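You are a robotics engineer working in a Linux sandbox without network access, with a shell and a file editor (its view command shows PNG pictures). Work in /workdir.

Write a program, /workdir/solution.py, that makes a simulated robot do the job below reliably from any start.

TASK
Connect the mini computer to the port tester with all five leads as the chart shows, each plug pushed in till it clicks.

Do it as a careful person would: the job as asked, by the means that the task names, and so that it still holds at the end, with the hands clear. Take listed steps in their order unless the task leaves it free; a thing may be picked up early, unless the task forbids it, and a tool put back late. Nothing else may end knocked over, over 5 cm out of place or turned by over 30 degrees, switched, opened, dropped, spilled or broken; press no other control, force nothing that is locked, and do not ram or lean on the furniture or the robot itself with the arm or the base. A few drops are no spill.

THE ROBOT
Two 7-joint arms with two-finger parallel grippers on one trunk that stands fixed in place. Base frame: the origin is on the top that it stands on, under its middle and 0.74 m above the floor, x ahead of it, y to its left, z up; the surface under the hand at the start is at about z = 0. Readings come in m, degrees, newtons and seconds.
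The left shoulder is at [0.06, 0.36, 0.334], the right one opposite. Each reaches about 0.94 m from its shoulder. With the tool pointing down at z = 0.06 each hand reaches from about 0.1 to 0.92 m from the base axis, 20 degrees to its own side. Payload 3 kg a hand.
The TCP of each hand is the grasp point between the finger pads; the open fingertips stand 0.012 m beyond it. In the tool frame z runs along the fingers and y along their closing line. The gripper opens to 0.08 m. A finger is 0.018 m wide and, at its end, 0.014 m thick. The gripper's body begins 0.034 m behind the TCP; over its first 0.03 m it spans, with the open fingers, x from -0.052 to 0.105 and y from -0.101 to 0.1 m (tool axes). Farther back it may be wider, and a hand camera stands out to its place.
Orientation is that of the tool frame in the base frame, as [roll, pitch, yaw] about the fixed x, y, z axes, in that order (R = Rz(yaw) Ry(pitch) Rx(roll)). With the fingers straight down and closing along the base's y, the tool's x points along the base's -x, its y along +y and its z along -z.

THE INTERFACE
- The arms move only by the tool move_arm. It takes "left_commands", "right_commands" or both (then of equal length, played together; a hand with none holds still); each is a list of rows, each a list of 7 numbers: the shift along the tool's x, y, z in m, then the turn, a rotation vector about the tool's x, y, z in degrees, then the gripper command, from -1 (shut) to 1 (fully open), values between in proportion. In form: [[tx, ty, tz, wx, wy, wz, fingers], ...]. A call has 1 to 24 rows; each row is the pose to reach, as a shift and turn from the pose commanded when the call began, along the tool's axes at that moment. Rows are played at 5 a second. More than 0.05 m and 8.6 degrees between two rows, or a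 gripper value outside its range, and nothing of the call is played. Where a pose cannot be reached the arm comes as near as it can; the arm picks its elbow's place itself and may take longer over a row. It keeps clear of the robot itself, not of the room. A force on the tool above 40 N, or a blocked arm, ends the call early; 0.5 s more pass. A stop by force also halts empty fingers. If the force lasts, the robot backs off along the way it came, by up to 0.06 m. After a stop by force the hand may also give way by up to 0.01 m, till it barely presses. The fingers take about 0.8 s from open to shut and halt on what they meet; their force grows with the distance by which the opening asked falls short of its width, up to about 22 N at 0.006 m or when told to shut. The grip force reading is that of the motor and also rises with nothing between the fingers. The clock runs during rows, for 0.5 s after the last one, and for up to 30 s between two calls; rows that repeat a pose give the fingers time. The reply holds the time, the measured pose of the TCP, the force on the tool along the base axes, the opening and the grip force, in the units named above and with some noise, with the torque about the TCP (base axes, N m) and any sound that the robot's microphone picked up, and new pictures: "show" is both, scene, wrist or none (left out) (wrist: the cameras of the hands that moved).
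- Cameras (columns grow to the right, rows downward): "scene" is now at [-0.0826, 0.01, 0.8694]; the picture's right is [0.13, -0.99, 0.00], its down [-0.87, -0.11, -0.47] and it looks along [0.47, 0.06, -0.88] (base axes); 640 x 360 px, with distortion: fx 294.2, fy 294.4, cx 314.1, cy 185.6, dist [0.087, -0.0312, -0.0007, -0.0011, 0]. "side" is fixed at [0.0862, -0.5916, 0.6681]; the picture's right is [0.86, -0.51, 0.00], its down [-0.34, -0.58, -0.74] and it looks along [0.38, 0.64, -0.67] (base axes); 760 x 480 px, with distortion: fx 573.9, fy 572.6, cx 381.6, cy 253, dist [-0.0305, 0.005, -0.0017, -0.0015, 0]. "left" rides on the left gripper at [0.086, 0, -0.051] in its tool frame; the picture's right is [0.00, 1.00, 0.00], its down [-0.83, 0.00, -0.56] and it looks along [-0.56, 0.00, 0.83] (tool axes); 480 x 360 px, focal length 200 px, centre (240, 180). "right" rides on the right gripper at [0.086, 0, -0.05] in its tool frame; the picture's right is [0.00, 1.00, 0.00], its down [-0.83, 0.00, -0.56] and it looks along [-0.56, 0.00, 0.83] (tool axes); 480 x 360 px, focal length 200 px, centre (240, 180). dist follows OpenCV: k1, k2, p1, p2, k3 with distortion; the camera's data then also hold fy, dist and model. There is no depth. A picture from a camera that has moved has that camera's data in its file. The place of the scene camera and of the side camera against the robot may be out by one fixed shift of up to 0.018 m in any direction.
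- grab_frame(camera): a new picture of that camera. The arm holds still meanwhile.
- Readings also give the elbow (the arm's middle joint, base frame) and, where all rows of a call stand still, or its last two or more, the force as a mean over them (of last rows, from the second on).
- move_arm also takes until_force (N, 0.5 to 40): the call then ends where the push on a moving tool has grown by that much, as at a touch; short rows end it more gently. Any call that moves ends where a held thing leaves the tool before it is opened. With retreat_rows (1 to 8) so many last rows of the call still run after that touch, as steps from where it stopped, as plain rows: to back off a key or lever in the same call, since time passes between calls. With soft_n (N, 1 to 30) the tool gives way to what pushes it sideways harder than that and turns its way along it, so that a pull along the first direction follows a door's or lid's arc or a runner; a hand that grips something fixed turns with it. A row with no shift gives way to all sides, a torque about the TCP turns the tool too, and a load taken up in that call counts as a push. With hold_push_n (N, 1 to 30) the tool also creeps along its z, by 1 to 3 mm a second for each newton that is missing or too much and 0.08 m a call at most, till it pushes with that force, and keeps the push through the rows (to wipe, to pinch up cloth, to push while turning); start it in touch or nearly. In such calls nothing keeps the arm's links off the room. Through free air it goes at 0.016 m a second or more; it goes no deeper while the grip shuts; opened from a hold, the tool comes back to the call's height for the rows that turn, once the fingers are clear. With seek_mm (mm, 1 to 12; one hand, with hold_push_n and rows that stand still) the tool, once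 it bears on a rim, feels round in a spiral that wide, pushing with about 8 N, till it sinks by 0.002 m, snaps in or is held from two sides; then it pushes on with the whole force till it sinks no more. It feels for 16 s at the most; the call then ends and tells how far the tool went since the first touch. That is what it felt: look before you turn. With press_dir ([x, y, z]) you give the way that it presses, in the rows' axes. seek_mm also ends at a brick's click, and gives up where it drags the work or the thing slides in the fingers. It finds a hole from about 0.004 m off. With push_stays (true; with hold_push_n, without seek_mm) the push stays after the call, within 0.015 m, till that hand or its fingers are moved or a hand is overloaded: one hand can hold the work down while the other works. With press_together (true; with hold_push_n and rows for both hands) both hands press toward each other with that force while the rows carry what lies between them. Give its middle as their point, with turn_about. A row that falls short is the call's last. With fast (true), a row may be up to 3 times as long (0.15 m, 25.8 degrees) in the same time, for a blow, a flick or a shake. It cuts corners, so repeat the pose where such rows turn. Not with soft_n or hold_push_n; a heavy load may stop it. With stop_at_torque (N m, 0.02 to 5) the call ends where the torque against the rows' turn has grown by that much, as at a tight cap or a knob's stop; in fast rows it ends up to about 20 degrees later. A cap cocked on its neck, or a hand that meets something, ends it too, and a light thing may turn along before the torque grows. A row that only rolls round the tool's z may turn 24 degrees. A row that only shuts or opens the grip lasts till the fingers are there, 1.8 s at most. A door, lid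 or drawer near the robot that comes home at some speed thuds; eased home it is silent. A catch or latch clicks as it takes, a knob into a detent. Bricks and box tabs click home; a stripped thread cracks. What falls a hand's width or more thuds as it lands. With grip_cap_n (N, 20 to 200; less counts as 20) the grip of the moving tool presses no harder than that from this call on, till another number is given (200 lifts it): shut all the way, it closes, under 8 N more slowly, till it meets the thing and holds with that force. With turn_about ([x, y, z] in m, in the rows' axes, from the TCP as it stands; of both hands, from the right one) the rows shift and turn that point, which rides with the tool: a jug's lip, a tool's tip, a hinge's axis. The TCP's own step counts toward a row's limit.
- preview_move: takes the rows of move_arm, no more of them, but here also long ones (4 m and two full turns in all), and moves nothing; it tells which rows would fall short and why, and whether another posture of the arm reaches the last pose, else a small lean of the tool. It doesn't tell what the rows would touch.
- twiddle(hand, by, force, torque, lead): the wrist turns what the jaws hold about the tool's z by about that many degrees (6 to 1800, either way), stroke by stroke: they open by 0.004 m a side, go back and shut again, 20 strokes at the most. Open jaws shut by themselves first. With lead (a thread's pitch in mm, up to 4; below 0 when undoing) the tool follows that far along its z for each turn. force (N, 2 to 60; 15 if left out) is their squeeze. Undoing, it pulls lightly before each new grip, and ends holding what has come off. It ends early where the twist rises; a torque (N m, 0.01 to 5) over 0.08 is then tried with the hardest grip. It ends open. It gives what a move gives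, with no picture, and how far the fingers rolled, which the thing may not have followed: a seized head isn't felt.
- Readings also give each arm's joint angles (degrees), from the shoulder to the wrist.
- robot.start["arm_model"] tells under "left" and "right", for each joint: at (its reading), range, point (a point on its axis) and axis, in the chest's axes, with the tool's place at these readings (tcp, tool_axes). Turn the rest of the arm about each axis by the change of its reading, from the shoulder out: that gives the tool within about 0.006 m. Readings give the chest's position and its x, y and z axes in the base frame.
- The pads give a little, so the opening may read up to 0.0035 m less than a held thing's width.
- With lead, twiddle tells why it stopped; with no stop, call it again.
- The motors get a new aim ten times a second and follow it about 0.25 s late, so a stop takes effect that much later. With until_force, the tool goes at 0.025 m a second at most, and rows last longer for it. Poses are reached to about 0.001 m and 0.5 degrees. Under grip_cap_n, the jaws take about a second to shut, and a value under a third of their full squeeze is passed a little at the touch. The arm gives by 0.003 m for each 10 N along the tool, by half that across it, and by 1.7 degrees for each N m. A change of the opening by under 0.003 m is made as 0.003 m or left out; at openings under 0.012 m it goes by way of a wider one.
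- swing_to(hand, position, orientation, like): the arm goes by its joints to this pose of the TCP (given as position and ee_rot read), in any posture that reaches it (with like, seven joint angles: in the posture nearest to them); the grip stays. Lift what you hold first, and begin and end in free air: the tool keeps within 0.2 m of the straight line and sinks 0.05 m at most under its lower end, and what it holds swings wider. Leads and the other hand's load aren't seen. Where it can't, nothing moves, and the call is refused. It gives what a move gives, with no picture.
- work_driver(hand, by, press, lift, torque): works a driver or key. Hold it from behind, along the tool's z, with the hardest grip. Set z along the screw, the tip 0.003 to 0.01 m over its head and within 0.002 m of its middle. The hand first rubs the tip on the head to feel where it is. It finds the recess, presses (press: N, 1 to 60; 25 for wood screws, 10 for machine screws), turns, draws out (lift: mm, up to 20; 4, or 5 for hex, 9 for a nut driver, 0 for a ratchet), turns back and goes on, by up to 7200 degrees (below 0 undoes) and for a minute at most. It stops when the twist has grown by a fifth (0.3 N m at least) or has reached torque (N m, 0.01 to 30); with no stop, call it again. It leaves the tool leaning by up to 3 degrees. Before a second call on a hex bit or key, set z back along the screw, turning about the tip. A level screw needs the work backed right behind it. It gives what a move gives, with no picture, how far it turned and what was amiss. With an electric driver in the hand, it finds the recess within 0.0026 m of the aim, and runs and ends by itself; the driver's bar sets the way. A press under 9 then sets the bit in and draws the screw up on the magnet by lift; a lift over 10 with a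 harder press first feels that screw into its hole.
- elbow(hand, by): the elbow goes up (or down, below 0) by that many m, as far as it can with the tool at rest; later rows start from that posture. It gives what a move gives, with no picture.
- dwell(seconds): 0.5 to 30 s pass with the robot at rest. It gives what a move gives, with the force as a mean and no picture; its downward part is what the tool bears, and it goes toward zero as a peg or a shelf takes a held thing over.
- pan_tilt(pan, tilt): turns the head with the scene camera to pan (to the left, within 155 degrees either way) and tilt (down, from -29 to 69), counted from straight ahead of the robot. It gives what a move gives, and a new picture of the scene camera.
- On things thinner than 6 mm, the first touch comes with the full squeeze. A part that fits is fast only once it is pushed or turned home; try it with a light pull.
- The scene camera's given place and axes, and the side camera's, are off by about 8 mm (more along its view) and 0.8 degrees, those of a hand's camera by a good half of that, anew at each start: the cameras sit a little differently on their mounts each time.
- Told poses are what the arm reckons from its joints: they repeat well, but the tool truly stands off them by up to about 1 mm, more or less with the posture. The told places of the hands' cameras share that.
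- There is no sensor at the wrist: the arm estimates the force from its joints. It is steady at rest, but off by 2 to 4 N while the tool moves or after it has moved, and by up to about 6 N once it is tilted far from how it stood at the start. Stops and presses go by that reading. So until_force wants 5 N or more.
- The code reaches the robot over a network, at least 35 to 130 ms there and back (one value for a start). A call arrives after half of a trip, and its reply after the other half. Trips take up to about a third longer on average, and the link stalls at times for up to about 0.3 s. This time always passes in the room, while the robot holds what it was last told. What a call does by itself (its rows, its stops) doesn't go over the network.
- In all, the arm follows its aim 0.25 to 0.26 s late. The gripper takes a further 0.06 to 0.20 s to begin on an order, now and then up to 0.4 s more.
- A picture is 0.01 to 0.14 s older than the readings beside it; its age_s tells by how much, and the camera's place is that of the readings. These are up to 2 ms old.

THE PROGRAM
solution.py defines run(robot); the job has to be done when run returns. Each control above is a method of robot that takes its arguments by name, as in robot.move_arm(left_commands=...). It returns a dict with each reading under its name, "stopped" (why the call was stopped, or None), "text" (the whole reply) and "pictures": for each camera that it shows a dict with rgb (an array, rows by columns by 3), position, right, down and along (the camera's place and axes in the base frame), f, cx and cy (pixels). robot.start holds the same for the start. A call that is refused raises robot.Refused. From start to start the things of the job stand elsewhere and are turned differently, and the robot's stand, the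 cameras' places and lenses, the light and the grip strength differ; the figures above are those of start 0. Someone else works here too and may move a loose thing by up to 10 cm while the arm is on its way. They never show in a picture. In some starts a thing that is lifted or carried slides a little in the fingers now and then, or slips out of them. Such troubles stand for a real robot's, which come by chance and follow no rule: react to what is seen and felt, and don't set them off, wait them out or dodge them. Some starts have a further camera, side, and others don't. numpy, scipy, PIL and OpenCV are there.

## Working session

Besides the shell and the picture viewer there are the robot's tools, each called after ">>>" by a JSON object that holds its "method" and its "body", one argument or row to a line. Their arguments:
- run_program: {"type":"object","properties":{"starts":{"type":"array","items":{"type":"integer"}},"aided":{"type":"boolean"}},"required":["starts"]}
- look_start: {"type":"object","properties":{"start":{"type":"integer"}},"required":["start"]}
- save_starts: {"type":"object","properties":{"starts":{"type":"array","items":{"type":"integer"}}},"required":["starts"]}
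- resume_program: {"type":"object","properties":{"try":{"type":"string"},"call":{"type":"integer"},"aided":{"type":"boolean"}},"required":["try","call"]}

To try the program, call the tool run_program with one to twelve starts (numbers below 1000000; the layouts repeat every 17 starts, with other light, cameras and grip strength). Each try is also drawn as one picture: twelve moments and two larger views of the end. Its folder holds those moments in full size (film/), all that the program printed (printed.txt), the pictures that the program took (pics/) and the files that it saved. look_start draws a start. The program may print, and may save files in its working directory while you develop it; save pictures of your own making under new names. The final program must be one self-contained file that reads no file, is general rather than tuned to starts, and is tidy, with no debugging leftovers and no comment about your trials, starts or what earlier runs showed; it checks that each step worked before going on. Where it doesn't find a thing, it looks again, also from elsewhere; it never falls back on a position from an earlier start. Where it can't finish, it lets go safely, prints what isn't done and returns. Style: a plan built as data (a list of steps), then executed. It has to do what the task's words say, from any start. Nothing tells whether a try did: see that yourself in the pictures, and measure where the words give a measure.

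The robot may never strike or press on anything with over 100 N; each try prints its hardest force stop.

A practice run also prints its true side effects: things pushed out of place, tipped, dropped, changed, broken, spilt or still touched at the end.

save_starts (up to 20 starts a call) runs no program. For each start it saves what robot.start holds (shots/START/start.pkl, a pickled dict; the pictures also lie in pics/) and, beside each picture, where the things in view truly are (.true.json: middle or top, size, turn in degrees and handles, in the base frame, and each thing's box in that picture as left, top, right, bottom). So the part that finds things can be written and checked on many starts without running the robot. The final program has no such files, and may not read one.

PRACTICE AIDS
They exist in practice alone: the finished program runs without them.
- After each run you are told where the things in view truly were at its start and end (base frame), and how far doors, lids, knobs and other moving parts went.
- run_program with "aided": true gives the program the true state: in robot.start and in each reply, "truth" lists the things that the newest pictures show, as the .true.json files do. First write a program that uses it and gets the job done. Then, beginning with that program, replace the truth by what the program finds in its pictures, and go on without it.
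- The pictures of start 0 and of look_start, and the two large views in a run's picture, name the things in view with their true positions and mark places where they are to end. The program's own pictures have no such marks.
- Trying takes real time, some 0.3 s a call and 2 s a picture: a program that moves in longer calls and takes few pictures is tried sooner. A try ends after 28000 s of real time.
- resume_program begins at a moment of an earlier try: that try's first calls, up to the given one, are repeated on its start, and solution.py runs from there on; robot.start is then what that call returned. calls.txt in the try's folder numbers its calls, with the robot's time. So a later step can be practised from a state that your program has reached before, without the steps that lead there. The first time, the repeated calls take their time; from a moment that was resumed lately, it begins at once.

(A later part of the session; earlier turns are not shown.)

```bash
cd /workdir; cat src/e_arm.py src/f_plan.py
```

```text
# ---------------------------------------------------------------- the arms

class Arm:
    """One arm with its gripper and its hand camera."""

    def __init__(self, rig, hand):
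        self.rig, self.hand, self.side = rig, hand, SIDE[hand]
        self.opening = 0.08
        self.mount = np.zeros(6)
        self.boxes = None
        self.parked = False
        self.shoulder = np.array(rig.robot.start["arm_model"][hand]["point"][0]) + rig.reply["chest position"]

    def reading(self, name):
        return self.rig.reply[f"{self.hand}_{name}"]

    @property
    def pose(self):
        return Pose(self.reading("position"), Rotation.from_euler("xyz", self.reading("ee_rot"), degrees=True).as_matrix())

    @property
    def width(self):
        return self.reading("gripper_width")

    def joints(self, positions, axes):
        """For tool poses: the arm's bearing, its stretch to the wrist, and the last joint's angle."""
        flange = positions - 0.21 * axes[..., 2] - self.shoulder
        bearing = np.degrees(np.angle(flat(flange)))
        heading = np.degrees(np.angle(flat(axes[..., 1]))) - 90
        return bearing, np.hypot(abs(flat(flange)) - 0.088, flange[..., 2]), wrap(self.side * (heading - bearing) + 45) - 45

    def reach(self, positions, axes):
        """For each tool pose, about how far it lies within the arm's reach (below 0: outside)."""
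        _, stretch, twist = self.joints(positions, axes)
        return np.minimum(np.minimum(stretch - 0.275, 0.69 - stretch), (150 - abs(twist + 45)) / 1000)

    def row(self, start, pose):
        step = start.inverse() @ pose
        fingers = np.clip(self.opening / 0.04 - 1, -1, 1)
        return [float(v) for v in (*step.p, *Rotation.from_matrix(step.R).as_rotvec(degrees=True), fingers)]

    def play(self, rows, **options):
        self.parked = False
        return self.rig.call("move_arm", **{f"{self.hand}_commands": rows}, **options)

    def move(self, *goals, step=0.04, rest=2, **options):
        """Go through the goals in straight lines; returns why the arm stopped early, or None."""
        path, here = [], self.pose
        for goal in goals:
            leg = here.inverse() @ goal
            spin = Rotation.from_matrix(leg.R).as_rotvec()
            count = int(np.ceil(max(0.5, np.linalg.norm(leg.p) / step, np.degrees(np.linalg.norm(spin)) / 8)))
            path += [here.nudged(np.r_[leg.p, spin] * k / count) for k in range(1, count + 1)]
            here = goal
        path += [here] * rest
        for part in np.array_split(np.arange(len(path)), -(-len(path) // 24)):
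            start = self.pose
            stopped = self.play([self.row(start, path[i]) for i in part], **options)["stopped"]
            if stopped:
                return stopped
            if self.off(path[part[-1]]) > 0.006:
                return "the pose is out of reach"
        return None

    def off(self, goal):
        """How far the tool is from a pose, a degree counting as a millimetre."""
        pose = self.pose
        return max(np.linalg.norm(pose.p - goal.p), angle_between(pose.R, goal.R) / 1000)

    def go(self, *goals, **options):
        stopped = self.move(*goals, **options)
        if stopped:
            raise Setback(f"the {self.hand} arm stopped: {stopped}")

    def swing(self, pose):
        """Go to a pose in free air by the joints, to a posture with the elbow up and the wrist unflipped."""
        self.parked = False
        bearing, stretch, twist = self.joints(pose.p, pose.R)
        lift, bend = np.interp(stretch, [0.2, 0.42, 0.7], [-25, 10, 65]), np.interp(stretch, [0.2, 0.42, 0.7], [170, 135, 35])
        like = [float(v) for v in (-self.side * bearing, lift, 0, bend, 0, 45, twist)]
        angles = Rotation.from_matrix(pose.R).as_euler("xyz", degrees=True)
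        reply = self.rig.call("swing_to", hand=self.hand, position=pose.p.tolist(), orientation=angles.tolist(), like=like)
        if reply["stopped"] or self.off(pose) > 0.01:
            raise Setback(f"the {self.hand} arm stopped: {reply['stopped']}")

    def rise(self, height=TRAVEL_HEIGHT):
        pose = self.pose
        if pose.p[2] < height - 0.005:
            self.move(Pose([*pose.p[:2], height], pose.R), rest=0)

    def travel(self, goal, *further):
        """Go to a pose above the work, and on through further ones, with the other arm out of the way."""
        self.rig.arms[OTHER[self.hand]].park()
        self.rise()
        twists = [self.joints(pose.p, pose.R)[2] for pose in (self.pose, goal)]
        if self.parked or abs(twists[1] - twists[0]) > 120 or self.move(goal, *further):
            self.rise(0.2)
            self.swing(Pose([*goal.p[:2], max(goal.p[2], 0.2)], goal.R))
            self.go(goal, *further)

    def grip(self, opening):
        self.opening = opening
        self.play([self.row(self.pose, self.pose)] * 2)

    def look(self):
        return View.of(self.rig.call("grab_frame", camera=self.hand)["pictures"][self.hand]).remounted(self.mount)

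    def park(self):
        if not self.parked:
            self.rise(0.22)
            self.swing(Pose([self.shoulder[0] + 0.3, self.shoulder[1] + 0.06 * self.side, 0.55], tool_down()))
            self.parked = True


class Rig:
    """The robot and its newest readings."""

    def __init__(self, robot):
        self.robot, self.reply = robot, dict(robot.start)
        self.arms = {hand: Arm(self, hand) for hand in HANDS}

    def call(self, control, **arguments):
        try:
            reply = getattr(self.robot, control)(**arguments)
        except self.robot.Refused as refusal:
            raise Setback(f"{control} was refused: {refusal}")
        self.reply.update(reply)
        return reply


# ---------------------------------------------------------------- planning

Step = namedtuple("Step", "action details", defaults=[{}])
Option = namedtuple("Option", "cost steps")

SPARE_ROOM = 0.008
LEAD_REACH = 0.42
PINCH_OPENING = 0.016


def box_for(plug, scene, plugged):
    """The box that a plug belongs in: the one that its lead still lacks, or else the one on its side."""
    free = [name for name in BOXES if (plug.colour, name) not in plugged]
    if len(free) == 1:
        return free[0]
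    mates = [other for other in scene.plugs if other.colour == plug.colour and other is not plug]
    leftwards = plug.place.imag - mates[0].place.imag if mates else plug.way.imag
    return "computer" if leftwards > 0 else "tester"


def next_plug(scene, panel, plugged, setbacks):
    """Plugs in front of the boxes go first, before plugged leads cover them; troublesome ones wait."""
    spot = {plug: panel.local(plug.pose.p) for plug in scene.plugs}
    trouble = {plug: setbacks[plug.colour, box_for(plug, scene, plugged)] // 3 for plug in scene.plugs}
    plugs = sorted(scene.plugs, key=lambda plug: (trouble[plug], abs(spot[plug][1]) > 0.27, -spot[plug][0]))
    choice = plugs[0]
    for plug in plugs[1:]:
        (x, y, _), (other_x, other_y, _) = spot[choice], spot[plug]
        if trouble[plug] == trouble[choice] and -0.16 < other_x < x and x > -0.11 and abs(y - other_y) < 0.06:
            choice = plug
    return choice


def cable_course(cable, spots):
    """The middle, direction and length of the piece of a cable that lies around each of these spots."""
    around = abs(cable - spots[:, None]) < 0.012
    middles = around @ cable / around.sum(1)
    spread = ((cable - middles[:, None]) ** 2 * around).sum(1) / around.sum(1)
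    return middles, np.exp(0.5j * np.angle(spread)), np.sqrt(12 * abs(spread))


class Planner:
    """Plans the next steps for one plug: connect it, or first make it fit to be gripped."""

    def __init__(self, scene, plug, box, arm, plugged, dice):
        self.scene, self.plug, self.box, self.arm, self.dice = scene, plug, box, arm, dice
        self.room = Room(arm.boxes, plugged)
        self.anchors = [flat(arm.boxes[name].apply(SOCKETS[name, CHART[colour]] - [0.04, 0, 0]))
                        for colour, name in plugged if colour == plug.colour]
        parts = [(colour, False, cable) for colour, cable in scene.cables.items()]
        parts += [(other.colour, True, other.points) for other in scene.plugs if other is not plug]
        parts.append((plug.colour, True, plug.points))
        self.places = np.concatenate([places for _, _, places in parts])
        self.leads, self.on_plug = (np.concatenate([np.full(len(part[2]), part[i]) for part in parts]) for i in (0, 1))
        self.foreign = (self.leads != plug.colour) | (abs(self.places - plug.place) > 0.04)

    def uniform(self, low, high, count):
        return self.dice.uniform(low, high, count)

    def hindrance(self, places, ways, others, spare, former=None):
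        """How far (m) things are in the way of a grasp if the plug lay at these places, pointing these ways.

        With `former`, the others' present places, none of them can get to the plug's other side."""
        kind = self.plug.kind
        local = (others - places[:, None]) / ways[:, None] - (kind.body / 2 - GRASP_SETBACK + 0.001)
        sides = np.sign(local.imag)
        if former is not None:
            beside = ((former - self.plug.place) / self.plug.way).imag
            sides = np.where(abs(beside) > kind.width / 2, np.sign(beside), sides)
        depth = spare + np.minimum(kind.width / 2 + LEAST_GAP + FINGER_THICKNESS + 0.001 - sides * local.imag,
                                   FINGER_WIDTH / 2 + 0.002 - abs(local.real))
        crowding = sum((depth * (sides == side)).max(1, initial=0) for side in (1, -1))
        grasp = grasp_pose(kind, places, ways)
        return (crowding + np.maximum(0.005 + spare - self.room.clearance(*grasp), 0)
                + np.maximum(spare - self.arm.reach(*grasp), 0))

    def present_hindrance(self, spare=0.0):
        return self.hindrance(np.array([self.plug.place]), np.array([self.plug.way]), self.places[self.foreign], spare)[0]

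    def plan(self, arms, wary):
        """The steps to take, or None if nothing seems to help; `wary` asks for more room round the plug."""
        if self.present_hindrance(SPARE_ROOM / 2 if wary else 0.0) == 0:
            return self.connection()
        for arm in arms:
            best = min(self.sweep(arm), self.tow(arm), key=lambda option: option.cost)
            if best.cost < self.present_hindrance(SPARE_ROOM):
                return best.steps
        return self.connection() if self.present_hindrance() == 0 else None

    def connection(self):
        gaps = [gap for gap in np.linspace(LEAST_GAP, MOST_GAP, 6) if self.present_hindrance(gap - LEAST_GAP) == 0]
        return [Step("pick_up", dict(arm=self.arm, plug=self.plug, gap=max(gaps), rest=self.resting_place())),
                Step("bring_to_socket", dict(box=self.box)), Step("push_home", dict(box=self.box)), Step("let_go")]

    def resting_place(self):
        """A free place nearby where the plug can be laid down if it does not go in."""
        count = 600
        places = self.plug.place + self.uniform(0, 0.1, count) * towards(self.uniform(0, 360, count))
        ways = self.plug.way * towards(self.uniform(-30, 30, count))
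        cost = self.hindrance(places, ways, self.places[self.leads != self.plug.colour][::2], 0.014)
        cost += 0.05 * abs(places - self.plug.place) + sum(np.maximum(abs(places - end) - LEAD_REACH, 0) for end in self.anchors)
        return Pose(*grasp_pose(self.plug.kind, places[cost.argmin()], ways[cost.argmin()]))

    def landing_room(self, spots, headings, opening, places):
        """How far the fingertips would be from these places when set down on each of the spots."""
        local = (places - spots[:, None]) / towards(headings)[:, None]
        return np.maximum(abs(local.real) - FINGER_WIDTH / 2, abs(local.imag) - FINGER_THICKNESS - opening / 2).min(1, initial=1)

    def passable(self, arm, starts, shifts, axes):
        """Whether the hand can come down at each start and move along the mat by each shift."""
        fine = arm.reach(on_mat(starts, axes) + 0.1 * UP, axes) > 0
        for part in (0.0, 0.25, 0.6, 1.0):
            positions = on_mat(starts[fine] + part * shifts[fine], axes[fine])
            fine[fine] = (self.room.clearance(positions, axes[fine]) > 0.003) & (arm.reach(positions, axes[fine]) > 0)
        return fine

    def sweep(self, arm):
        """The best of many random strokes of the shut fingers over the mat."""
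        plug, count = self.plug, 9000
        starts = plug.place + plug.way * (self.uniform(-0.12, 0.08, count) + 1j * self.uniform(-0.05, 0.05, count))
        style = self.dice.choice(3, count, p=[0.5, 0.25, 0.25])
        headings = np.choose(style, [plug.pose.heading + 90 * self.dice.integers(4, size=count), 0.0, 180.0])
        axes = tool_down(headings, np.choose(style, [0.0, 20.0, -30.0]))
        shifts = self.uniform(0.02, 0.13, count) * towards(180 + self.uniform(-1, 1, count) * np.where(style, 30, 180))
        near = np.flatnonzero(abs(self.places - plug.place) < 0.18)[::2]
        places, leads = self.places[near], self.leads[near]
        landing = self.landing_room(starts, headings, 0.0, places)
        keep = landing > 0.002
        keep[keep] = self.passable(arm, starts[keep], shifts[keep], axes[keep])
        if not keep.any():
            return Option(np.inf, [])
        starts, shifts, axes, landing, style = starts[keep], shifts[keep], axes[keep], landing[keep], style[keep]

        ways = (shifts / abs(shifts))[:, None]
        local = (places - starts[:, None]) / ways
        depth = (abs(shifts)[:, None] + 0.01 - local.real).clip(0) * ((abs(local.imag) < 0.012) & (local.real > 0))
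        probes = plug.place + plug.way * np.array([0.015, -0.015])
        after, glancing = np.tile(np.r_[places, probes], (len(starts), 1)), np.zeros(len(starts), bool)
        for colour in np.unique(leads):
            own = np.r_[leads == colour, [colour == plug.colour] * 2]
            lead, hits = places[leads == colour], depth[:, leads == colour]
            contact, push = hits.argmax(1), hits.max(1)
            glancing |= (push > 0) & (abs((cable_course(lead, lead)[1][contact] / ways[:, 0]).imag) < 0.65)
            after[:, own] += ways * push[:, None] * np.clip(1.25 - abs(after[:, own] - lead[contact, None]) / 0.14, 0, 1)
        after, (front, rear) = after[:, :-2], after[:, -2:].T

        foreign, on_plug = self.foreign[near], self.on_plug[near]
        cost = self.hindrance((front + rear) / 2, (front - rear) / abs(front - rear), after[:, foreign], SPARE_ROOM, places[foreign])
        cost += 0.03 * abs(shifts) + 1.5 * np.maximum(0.006 - landing, 0) + 0.001 * (style == 2) + 0.02 * glancing
        cost += 0.01 * (depth[:, on_plug] > 0).any(1) + 0.06 * abs(after - places)[:, on_plug & foreign].max(1, initial=0)
        best = cost.argmin()
        return Option(cost[best], [Step("land", dict(arm=arm, pose=Pose(on_mat(starts[best], axes[best]), axes[best]), opening=0.0)),
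                                   Step("drag", dict(arm=arm, shift=shifts[best])), Step("withdraw", dict(arm=arm))])

    def tow(self, arm):
        """The best of many random ways to pinch the plug's cable and pull the plug along by it."""
        plug, cable, count = self.plug, self.scene.cables[self.plug.colour], 1500
        usable = (abs(cable - plug.place) > 0.045) & (abs(cable - plug.place) < 0.24)
        for anchor in self.anchors:
            usable &= abs(cable - anchor) > 0.1
        if not usable.any():
            return Option(np.inf, [])
        starts, course, length = cable_course(cable, self.dice.choice(cable[usable], count))
        headings = np.degrees(np.angle(course)) + 180 * self.dice.integers(2, size=count) + self.uniform(-20, 20, count)
        axes = tool_down(headings)
        back = (starts - plug.place) / abs(starts - plug.place)
        shifts = self.uniform(0.03, 0.18, count) * back * towards(self.uniform(-30, 30, count))
        landing = self.landing_room(starts, headings, PINCH_OPENING, self.places[(self.leads != plug.colour) | self.on_plug][::2])
        keep = (landing > 0.002) & (length > 0.017)
        for anchor in self.anchors:
            keep &= abs(starts + shifts - anchor) + abs(starts - plug.place) < LEAD_REACH + 0.04
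        keep[keep] = self.passable(arm, starts[keep], shifts[keep], axes[keep])
        if not keep.any():
            return Option(np.inf, [])
        starts, shifts, axes, landing = starts[keep], shifts[keep], axes[keep], landing[keep]

        ways = (plug.place - starts - shifts) / abs(plug.place - starts - shifts)
        cost = self.hindrance(starts + shifts + ways * abs(starts - plug.place), ways,
                              self.places[self.leads != plug.colour][::2], SPARE_ROOM)
        cost += 0.002 + 0.03 * abs(shifts) + 0.02 * abs(starts - plug.place) + 1.5 * np.maximum(0.006 - landing, 0)
        best = cost.argmin()
        pose = Pose(on_mat(starts[best], axes[best]), axes[best])
        return Option(cost[best], [Step("land", dict(arm=arm, pose=pose, opening=PINCH_OPENING)), Step("pinch", dict(arm=arm)),
                                   Step("drag", dict(arm=arm, shift=shifts[best])), Step("withdraw", dict(arm=arm))])
```

```bash
cd /workdir; cat src/g_job.py; cat dev/watch.py dev/x_main.py
```

```text
# ---------------------------------------------------------------- doing the job

Held = namedtuple("Held", "arm plug grip rest")

MOST_ROUNDS = 70
SURVEY_STATIONS = [(-0.045, 0.2, 0.25), (-0.045, -0.2, 0.25), (-0.1, -0.27, 0.2), (-0.1, 0.0, 0.2), (-0.1, 0.27, 0.2),
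                   (0.0, 0.3, 0.2), (0.0, -0.3, 0.2)]


class Job:
    """What has been done so far, and the steps that plans are made of."""

    def __init__(self, robot):
        self.rig = Rig(robot)
        self.arm = None
        self.held = None
        self.plugged = set()
        self.setbacks = Counter()
        self.dice = np.random.default_rng(1)

    def execute(self, steps):
        for step in steps:
            getattr(self, step.action)(**step.details)

    def reach_for(self, arm, goal, *further):
        self.arm = arm
        arm.travel(goal, *further)

    # -------- looking

    def find_boxes(self, arm):
        """Find the boxes with this hand's camera and calibrate the camera on their sockets."""
        known = self.rig.arms[OTHER[arm.hand]].boxes
        middle = Room(known, ()).panel.p[1] if known else 0.04
        for x, y in ((0.3, middle), (0.26, middle + 0.08), (0.26, middle - 0.08), (0.33, middle)):
            self.reach_for(arm, Pose([x, y, 0.17], tool_down()))
            view = arm.look()
            boxes, score = search_boxes(view)
            sightings = [(view, find_holes(view, boxes, 0.006))]
            if score > 0.6 and len(sightings[0][1]) >= 4:
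                break
        else:
            raise Setback("the boxes were not found")
        boxes, mount, _ = calibrate(sightings, boxes, arm.mount)
        panel = Room(boxes, ()).panel
        for x, y, z, heading, lean in ((-0.085, 0.03, 0.11, -35, 15), (-0.055, -0.112, 0.075, 0, 15), (-0.075, -0.17, 0.11, 35, 10)):
            arm.move(panel @ Pose([x, y * arm.side, z], tool_down(heading * arm.side, lean)), rest=3)
            view = arm.look()
            sightings.append((view, find_holes(view.remounted(mount), boxes, 0.009)))
            boxes, mount, misfit = calibrate(sightings, boxes, mount)
        if misfit > 0.4 or sum(len(holes) for _, holes in sightings) < 15:
            raise Setback("the sockets were not seen well enough")
        arm.boxes, arm.mount = boxes, mount

    def survey(self):
        """Views from above that show every loose plug, or as many as can be seen."""
        arm, views = self.arm, []
        face, nearer_side = Room(arm.boxes, ()).panel.p[0], np.sign(arm.pose.p[1])
        for x, y, z in SURVEY_STATIONS:
            self.reach_for(arm, Pose([face + x, y * nearer_side, z], tool_down(0, -25)))
            views.append(arm.look())
            if len(views) >= 2:
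                scene = Scene(views, arm.boxes, self.plugged)
                if len(scene.plugs) + len(self.plugged) == len(SOCKETS):
                    break
        return views, scene

    def look_closely(self, arm, plug, views):
        """The scene with a close view of a plug added, and that plug in it."""
        position, axes = grasp_pose(plug.kind, plug.place, plug.way)
        hover = Pose([*position[:2], TRAVEL_HEIGHT], axes)
        if arm.reach(hover.p, hover.R) > 0 and Room(arm.boxes, ()).clearance(hover.p, hover.R) > 0.005:
            self.reach_for(arm, hover)
            views = views + [arm.look()]
        scene = Scene(views, arm.boxes, self.plugged)
        for seen in scene.plugs:
            if seen.colour == plug.colour and abs(seen.place - plug.place) < 0.025:
                return scene, seen
        raise Setback("the plug is no longer where it was seen")

    # -------- steps that move the leads about

    def land(self, arm, pose, opening, leeway=0.002):
        """Set the fingertips down just over the mat."""
        arm.rise()
        arm.opening = opening
        self.reach_for(arm, Pose([*pose.p[:2], TRAVEL_HEIGHT], pose.R), pose.shifted(0.04 * UP))
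        arm.move(pose.shifted(0.016 * UP), step=0.005, rest=0, until_force=8)
        if arm.off(pose.shifted(0.016 * UP)) < 0.003 and arm.move(pose, step=0.002, until_force=6):
            arm.move(arm.pose.shifted(0.0007 * UP))
        if arm.off(pose) > leeway + 0.001:
            raise Setback(f"the fingers came down on something {arm.pose.p[2] - pose.p[2]:.4f} m high")

    def pinch(self, arm):
        arm.grip(0.0)
        if arm.width < 0.001:
            raise Setback("the fingers missed the cable")
        arm.go(arm.pose.shifted(0.01 * UP), rest=0)

    def drag(self, arm, shift):
        stopped = arm.move(arm.pose.shifted(raised(shift, 0.0)), step=0.005, rest=0, until_force=9)
        if stopped:
            raise Setback(f"the lead resists: {stopped}")

    def withdraw(self, arm):
        """Open the fingers a little if they hold something, and lift the hand."""
        if arm.opening == 0 and arm.width > 0.001:
            arm.grip(max(arm.width + 0.007, 0.013))
        arm.rise()

    # -------- steps that connect a plug

    def pick_up(self, arm, plug, gap, rest):
        kind = plug.kind
        self.land(arm, Pose(*grasp_pose(kind, plug.place, plug.way)), kind.width + 2 * gap)
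        arm.grip(0.0)
        if not -0.002 < arm.width - kind.width < 0.001:
            raise Setback(f"the fingers hold something {arm.width:.4f} m wide")
        tool = arm.pose
        along = ((flat(tool.p) - plug.place) / plug.way).real
        self.held = Held(arm, plug, Pose([along, 0.0, tool.p[2] - kind.height / 2], tool_down(0, LEAN)), rest)

    def check_held(self):
        if self.held.arm.width < self.held.plug.kind.width - 0.003:
            self.held = None
            raise Setback("the plug slipped out of the fingers")

    def before_socket(self, box, distance, height=0.0):
        """The tool pose that holds the plug's tip this far in front of its socket."""
        arm, plug, grip, _ = self.held
        place = SOCKETS[box, CHART[plug.colour]] + [-plug.kind.body / 2 - plug.kind.nose - distance, 0.0, height]
        return arm.boxes[box] @ Pose(place, np.eye(3)) @ grip

    def bring_to_socket(self, box):
        arm = self.held.arm
        above = self.before_socket(box, 0.03, 0.032)
        lifted = Pose([*arm.pose.p[:2], above.p[2]], arm.pose.R)
        clear = Pose([min(lifted.p[0], above.p[0]), *lifted.p[1:]], lifted.R)
        arm.go(lifted, clear, above, step=0.02)
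        self.check_held()
        view = arm.look()
        arm.go(self.before_socket(box, 0.01, 0.024), self.before_socket(box, 0.01), step=0.005, rest=0, until_force=8)

    def push_home(self, box):
        arm, plug = self.held.arm, self.held.plug
        home = self.before_socket(box, -plug.kind.nose)
        for search in (4, 7):
            sounds = ""
            if not arm.move(self.before_socket(box, -0.004), step=0.0015, rest=0, until_force=6):
                pass
            sounds += self.rig.reply.get("heard", "") or ""
            self.check_held()
            pose = arm.pose
            print("   touch", (arm.boxes[box].local(pose.p) - arm.boxes[box].local(self.before_socket(box, 0.0).p)).round(4), sounds)
            reply = arm.play([arm.row(pose, pose)] * 5, hold_push_n=27, seek_mm=search, press_dir=(pose.R.T @ arm.boxes[box].R[:, 0]).tolist())
            sounds += reply.get("heard", "") or ""
            print("   seek ", (arm.boxes[box].local(arm.pose.p) - arm.boxes[box].local(home.p)).round(4), sounds, reply["stopped"], arm.width)
            if "snap" in sounds or "click" in sounds:
                self.plugged.add((plug.colour, box))
                return
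            arm.move(arm.pose.shifted(-0.016 * arm.boxes[box].R[:, 0]), step=0.003, rest=0, until_force=12)
            arm.move(self.before_socket(box, 0.008), step=0.005)
        raise Setback("the plug did not click in")

    def let_go(self):
        arm, self.held = self.held.arm, None
        self.withdraw(arm)

    def put_down(self):
        """Lay the plug that is in the hand on its resting place."""
        arm, _, _, rest = self.held
        arm.rise(0.07)
        here, above = arm.pose, Pose([*rest.p[:2], 0.07], rest.R)
        back = min(here.p[0] - 0.02, above.p[0])
        arm.move(Pose([here.p[0] - 0.02, *here.p[1:]], here.R), Pose([back, *above.p[1:]], above.R), above,
                 rest.shifted(0.025 * UP), step=0.02, rest=0)
        arm.move(rest, step=0.003, until_force=6)
        self.let_go()

    # -------- the whole job

    def next_steps(self):
        views, scene = self.survey()
        if not scene.plugs:
            raise Setback("no loose plug is in sight")
        plug = next_plug(scene, Room(self.arm.boxes, ()).panel, self.plugged, self.setbacks)
        box = box_for(plug, scene, self.plugged)
        self.aim = plug.colour, box
        arm = self.rig.arms[BOXES[box]["hand"]]
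        scene, plug = self.look_closely(arm, plug, views)
        planner = Planner(scene, plug, box, arm, self.plugged, self.dice)
        steps = planner.plan((arm, self.rig.arms[OTHER[arm.hand]]), self.setbacks[self.aim] % 2)
        if not steps:
            raise Setback("there is no way to get at the plug")
        return steps

    def connect_all(self):
        for _ in range(MOST_ROUNDS):
            if len(self.plugged) == len(SOCKETS):
                return
            self.aim = None
            try:
                steps = self.next_steps()
                print(self.aim, [step.action for step in steps])
                self.setbacks[self.aim] += 0
                self.execute(steps)
            except Setback as setback:
                print(self.aim, setback)
                self.setbacks[self.aim] += 1
                self.put_down() if self.held else self.withdraw(self.arm)

    def finish(self):
        for arm in self.rig.arms.values():
            self.withdraw(arm)
            arm.park()


def run(robot):
    job = Job(robot)
    plan = [Step("find_boxes", dict(arm=arm)) for arm in job.rig.arms.values()] + [Step("connect_all")]
    try:
        job.execute(plan)
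    except Setback as setback:
        print("Stopped:", setback)
    job.finish()
    missing = [f"{colour} lead to {name}" for colour in CHART for name in BOXES if (colour, name) not in job.plugged]
    print("Not connected: " + ", ".join(missing) if missing else "All five leads are connected.")

# ---- development watchdog
import time as _time, pickle as _pickle
class Budget(BaseException): pass
class Watch:
    def __init__(s, robot, calls, secs):
        s._r, s._calls, s._secs, s._t0, s._n = robot, calls, secs, _time.time(), 0
        s.start, s.Refused = robot.start, robot.Refused
        s.log = []; s.spent = {}
    def __getattr__(s, name):
        f = getattr(s._r, name)
        def g(**kw):
            s._n += 1
            if s._n > s._calls or _time.time() - s._t0 > s._secs: raise Budget()
            t = _time.time()
            try: r = f(**kw)
            finally:
                e = s.spent.setdefault(name, [0, 0.0]); e[0] += 1; e[1] += _time.time() - t
            s.log.append((s._n, name, kw, {k: ({c: {a: b for a, b in p.items() if a != 'rgb'} for c, p in v.items()} if k == 'pictures' else v) for k, v in r.items() if k != 'text' or name == 'preview_move'}))
            return r
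        return g
    def done(s):
        _pickle.dump(s.log, open('log.pkl', 'wb'))
        print('real %.0f s' % (_time.time() - s._t0), {k: (v[0], round(v[1])) for k, v in s.spent.items()})

_run = run
_next_steps, _plan = Job.next_steps, Planner.plan
_dump = []
def _plan2(self, arms, wary):
    steps = _plan(self, arms, wary)
    d = dict(n=_W._n, plug=(self.plug.colour, self.plug.pose.p, self.plug.pose.heading, self.plug.score), box=self.box, h=self.present_hindrance(),
             cables=self.scene.cables, plugs=[(p.colour, p.pose.p, p.pose.heading, p.score) for p in self.scene.plugs], panel=self.room.panel.p,
             steps=[(s.action, {k: (v.p, v.R) if isinstance(v, Pose) else v.hand if isinstance(v, Arm) else v for k, v in s.details.items() if k != 'plug'}) for s in steps or []])
    _dump.append(d)
    print('#%d call %d  %s %s h%d s%.2f hindrance %.3f' % (len(_dump) - 1, _W._n, self.plug.colour, (self.plug.pose.p[:2] * 1000).round(), self.plug.pose.heading, self.plug.score, d['h']))
    return steps
Planner.plan = _plan2
_init = Job.__init__
def _init2(self, robot):
    global _J
    _J = self; _init(self, robot)
Job.__init__ = _init2
def run(robot):
    global _W
    _W = Watch(robot, CALLS, SECS)
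    try: _run(_W)
    except Budget: print('BUDGET')
    finally:
        _W.done()
        _pickle.dump(dict(rounds=_dump, cal={h: (a.mount, {n: (b.p, b.R) for n, b in (a.boxes or {}).items()}) for h, a in _J.rig.arms.items()}), open('info.pkl', 'wb'))
CALLS, SECS = 700, 1500
```

```bash
cd /workdir; ls shots shots/0 shots/0/pics runs runs/008_start5 | head -120; cat dev/lay.py dev/t8.py dev/rd.py dev/t9.py dev/st.py dev/lg.py dev/lib.py dev/util.py
```

```text
runs:
002_start0
003_start0
004_start0
005_start0
005_start14
005_start8
006_start17
006_start19
006_start20
006_start23
006_start24
006_start25
006_start29
006_start31
007_start34
007_start36
007_start41
007_start42
007_start48
008_start1
008_start10
008_start15
008_start5
008_start7
008_start9

runs/008_start5:
calls.txt
film
film.png
info.pkl
log.pkl
pics
printed.txt
solution.py

shots:
0
1
10
11
12
13
14
15
16
2
3
4
5
6
7
8
9

shots/0:
pics
start.pkl

shots/0/pics:
000_left.json
000_left.png
000_left.true.json
000_right.json
000_right.png
000_right.true.json
000_scene.json
000_scene.png
000_scene.true.json
000_side.json
000_side.png
000_side.true.json
exec(open('/workdir/dev/lib.py').read())
for s in range(17):
    T=json.load(open('/workdir/shots/%d/pics/000_scene.true.json'%s))['things']
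    st=pickle.load(open('/workdir/shots/%d/start.pkl'%s,'rb'))
    names=set(t['name'] for t in T if 'plug' not in t['name'] and 'lead' not in t['name'])
    P=[t for t in T if 'plug' in t['name']]
    print(s,len(P),names, [t['centre'][:2] for t in T if t['name']=='wiring chart'])
    for side in (1,-1):
        print('   ',' | '.join('%s %.3f %.3f h%d'%(t['name'][:3],t['centre'][0],t['centre'][1],wrap(t['yaw']+90)) for t in sorted(P,key=lambda t:-t['centre'][0]) if (t['centre'][1]-0.05)*side>0))
exec(open('/workdir/dev/t2.py').read())
import time
BGR={'black':(0,0,0),'blue':(40,80,255),'white':(255,255,255),'red':(255,30,30),'green':(30,230,30)}
def drawround(d,scale=700,label=''):
    im=np.full((int(0.44*scale),int(1.1*scale),3),120,np.uint8)
    px=lambda p:(int((0.55-p.imag)*scale),int((0.53-p.real)*scale))
    pn=flat(d['panel'])
    for y in (0.112,-0.112): cv2.rectangle(im,px(pn+1j*(y+0.1)),px(pn+0.1+1j*(y-0.1)),(70,70,70),-1)
    for c,P in d['cables'].items():
        for p in P: cv2.circle(im,px(p),1,BGR[c],-1)
    for c,p,h,s in d['plugs']:
        pl=Plug(c,Pose(p,turn('z',h))); k=pl.kind
        cv2.fillConvexPoly(im,cv2.convexHull(np.int32([px(q) for q in pl.points[:45]])),BGR[c]); cv2.line(im,px(pl.place),px(pl.place+pl.way*(k.body/2+k.nose)),(255,255,0),1)
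        if s<0.85: cv2.putText(im,'%.2f'%s,px(pl.place+0.01),0,0.4,(255,255,0),1)
    cv2.circle(im,px(flat(d['plug'][1])),int(0.03*scale),(255,0,255),1)
    for a,k in d['steps']:
        if a=='land':
            p,R=k['pose']; q=flat(p+0.012*R[:,2]); w=flat(R[:,1]); o=k['opening']/2+0.014
            cv2.polylines(im,[np.int32([px(q+w*(a*o+1j*b*0.009)) for a,b in((1,1),(1,-1),(-1,-1),(-1,1))])],True,(0,255,255),1)
        if a=='drag': cv2.arrowedLine(im,px(q),px(q+k['shift']),(0,255,255),1)
        if a=='pick_up': cv2.circle(im,px(flat(k['rest'][0])),3,(255,128,0),1)
    cv2.putText(im,label+' %s h=%.3f '%(d['plug'][0],d['h'])+' '.join(a for a,k in d['steps'][:2]),(5,15),0,0.5,(255,255,255),1)
    return im
class FakeRig:
    def __init__(s):
        s.reply=s.start=pickle.load(open('/workdir/shots/0/start.pkl','rb')); s.robot=s
        s.arms={h:Arm(s,h) for h in HANDS}
def asdict(pl,steps):
    return dict(plug=(pl.plug.colour,pl.plug.pose.p,pl.plug.pose.heading,pl.plug.score),h=pl.present_hindrance(),cables=pl.scene.cables,plugs=[(p.colour,p.pose.p,p.pose.heading,p.score) for p in pl.scene.plugs],panel=pl.room.panel.p,
      steps=[(s.action,{k:(v.p,v.R) if isinstance(v,Pose) else v for k,v in s.details.items()}) for s in steps or []])
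if __name__=='__main__':
    rig=FakeRig(); ims=[]; dice=np.random.default_rng(0)
    for s in (17,25,31,19,20,24,29):
        info,vs=runviews('/workdir/runs/006_start%d'%s)
        for h in HANDS: rig.arms[h].boxes=info['boxes'][h]
        sv=[x for x in vs if x[0]=='survey']
        sc=Scene([sv[0][2],sv[1][2]],info['boxes'][sv[0][1]],set())
        for plug in sc.plugs:
            box=box_for(plug,sc,set()); arm=rig.arms[BOXES[box]['hand']]
            t=time.time(); pl=Planner(sc,plug,box,arm,set(),dice); steps=pl.plan((arm,rig.arms[OTHER[arm.hand]]),0)
            print(s,plug.colour,box,'%.3f'%pl.present_hindrance(),[x.action for x in steps or []],'%.1fs'%(time.time()-t))
            if pl.present_hindrance()>0: ims.append(drawround(asdict(pl,steps),470,str(s)))
    show('/workdir/v/a.png',ims[:30],3)
import sys
__name__='x'
exec(open('/workdir/dev/t8.py').read())
d=sys.argv[1]; R=pickle.load(open(d+'/info.pkl','rb'))['rounds']
a,b=(int(sys.argv[2]),int(sys.argv[3])) if len(sys.argv)>2 else (0,99)
sel=[(i,r) for i,r in enumerate(R) if a<=i<=b]
cols=3 if len(sel)>8 else 2
show('/workdir/v/a.png',[drawround(r,470 if cols==3 else 700,'#%d'%i) for i,r in sel],cols)
import sys
exec(open('/workdir/dev/t2.py').read())
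def opened(d):
    info=pickle.load(open(d+'/info.pkl','rb')); L=pickle.load(open(d+'/log.pkl','rb')); F=picfiles(d)
    C={n:(kw,r) for n,name,kw,r in L}
    def view(n): return load(F[n]).remounted(info['cal'][C[n][0]['camera']][0])
    return info,C,F,view
def truepose(t):
    c=t['name'].split()[0]; k=KINDS[c]
    return Pose(np.array(t['centre'])-raised(k.nose/2*towards(t['yaw']+90),0),turn('z',t['yaw']+90))
if __name__=='__main__':
    info,C,F,view=opened(sys.argv[1]); ims=[]
    for i in map(int,sys.argv[2:]):
        r=info['rounds'][i]; v=view(r['n']); t=tints(v); u,w=v.project(r['plug'][1]).astype(int)
        crop=lambda a:cv2.resize(a[max(w-50,0):w+50,max(u-60,0):u+60],None,fx=4,fy=4,interpolation=cv2.INTER_NEAREST)
        ims+=[crop(v.rgb*1.3),crop(t['black']*255),crop(t[r['plug'][0]]*255)]
    show('/workdir/v/a.png',ims,3)
import sys
__name__='x'
exec(open('/workdir/dev/t9.py').read())
E=[]
for d in sys.argv[1:]:
    info,C,F,view=opened(d); R=info['rounds']
    for i,r in enumerate(R):
        end=R[i+1]['n'] if i+1<len(R) else 10**9
        acts=[a for a,k in r['steps']]
        if acts[:1]==['pick_up']:
            T=[t for t in C[r['n']][1].get('truth',[]) if t['name']==r['plug'][0]+' plug']
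            if T:
                t=min(T,key=lambda t:np.linalg.norm(t['centre']-r['plug'][1])); tp=truepose(t)
                E.append((r['plug'][0],*(tp.local(r['plug'][1])[:2]*1000),wrap(r['plug'][2]-tp.heading),t['tilt'],t['centre'][2]*1000))
        if 'drag' in acts:
            p,Rm=r['steps'][0][1]['pose']; sh=[k['shift'] for a,k in r['steps'] if a=='drag'][0]
            hd=np.degrees(np.angle(flat(Rm[:,1])))-90; lean=np.degrees(np.arcsin((flat(Rm[:,2])/towards(hd)).real))
            ns=[n for n in C if r['n']<n<end and C[n][0].get('until_force')==9]
            if not ns: print(d[-2:],i,'not dragged'); continue
            kw,rep=C[ns[0]]; h='left' if 'left_commands' in kw else 'right'
            if rep['stopped'] or 'pinch' in acts: print(d[-2:],i,acts[1],'lean %d rel %d len %d'%(lean,wrap(np.degrees(np.angle(sh))-hd),abs(sh)*1000),'z %.1f %.1f'%((C[ns[0]-1][1][h+'_position'][2]-p[2])*1000,(rep[h+'_position'][2]-p[2])*1000),C[ns[0]-1][1][h+'_gripper_width'],(rep['stopped'] or '')[25:90])
            else: print(d[-2:],i,'ok lean %d rel %d'%(lean,wrap(np.degrees(np.angle(sh))-hd)),end='; ')
print()
for c in KINDS:
    e=np.array([x[1:] for x in E if x[0]==c]); 
    if len(e): print(c,'along',e[:,0].round(1),'lat',e[:,1].round(1),'head',e[:,2].round(0),'tilt',e[:,3],'z',e[:,4])
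import sys,pickle,numpy as np
L=pickle.load(open(sys.argv[1]+'/log.pkl','rb')); a,b=int(sys.argv[2]),int(sys.argv[3])
for n,name,kw,r in L:
    if not a<=n<=b: continue
    h='left' if 'left_commands' in kw or kw.get('hand')=='left' or kw.get('camera')=='left' else 'right'
    if name=='grab_frame': print(n,'pic',h); continue
    o={k:v for k,v in kw.items() if 'commands' not in k and k not in('hand','like','press_dir','orientation','position')}
    print(n,name[:5],h[0],len(kw.get(h+'_commands',[])),o,(np.array(r[h+'_position'])*1000).round(1),r[h+'_ee_rot'],'F',r[h+'_contact_force'],'w',r[h+'_gripper_width'],'t',r['clock'],r.get('heard',''),(r['stopped'] or '')[8:110],[v for k,v in r.items() if 'first touch' in k] or '', r[h+'_joint angles'] if len(sys.argv)>4 else '')
import glob, json, pickle, sys, os
exec(''.join(open(f).read() for f in sorted(glob.glob('/workdir/src/*.py'))))
def load(base):
    if base.endswith('.png'): base=base[:-4]
    c=json.load(open(base+'.json')); c['rgb']=cv2.imread(base+'.png')[:,:,::-1].copy()
    return View.of(c)
def show(path,ims,cols=3,gain=1.0):
    ims=[np.clip(np.asarray(i,np.float32)*gain,0,255).astype(np.uint8) for i in ims]
    ims=[np.dstack([i]*3) if i.ndim==2 else i for i in ims]
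    h=max(i.shape[0] for i in ims); w=max(i.shape[1] for i in ims)
    ims=[cv2.copyMakeBorder(i,0,h-i.shape[0],0,w-i.shape[1],0) for i in ims]
    while len(ims)%cols: ims.append(np.zeros_like(ims[0]))
    cv2.imwrite(path,np.vstack([np.hstack(ims[i:i+cols]) for i in range(0,len(ims),cols)])[:,:,::-1])
np.set_printoptions(precision=2,suppress=True,linewidth=160)
import json, cv2, numpy as np, pickle
def loadpic(base):
    c=json.load(open(base+'.json'))
    for k in ('position','right','down','along'): c[k]=np.array(c[k],float)
    c['rgb']=cv2.imread(base+'.png')[:,:,::-1].copy()
    return c
def project(c,P):
    P=np.asarray(P,float)-c['position']
    z=P@c['along']; x=P@c['right']/z; y=P@c['down']/z
    if 'dist' in c:
        k1,k2,p1,p2,k3=c['dist']; r2=x*x+y*y; g=1+k1*r2+k2*r2*r2+k3*r2**3
        x,y=x*g+2*p1*x*y+p2*(r2+2*x*x), y*g+p1*(r2+2*y*y)+2*p2*x*y
    return np.stack([c['f']*x+c['cx'],c.get('fy',c['f'])*y+c['cy']],-1)
def rect(c,o,u,v,nu,nv):
    J,I=np.meshgrid(np.arange(nu),np.arange(nv))
    P=np.array(o)+J[...,None]*np.array(u)+I[...,None]*np.array(v)
    q=project(c,P).astype(np.float32)
    return cv2.remap(c['rgb'],q[...,0]-.5,q[...,1]-.5,cv2.INTER_CUBIC)
```

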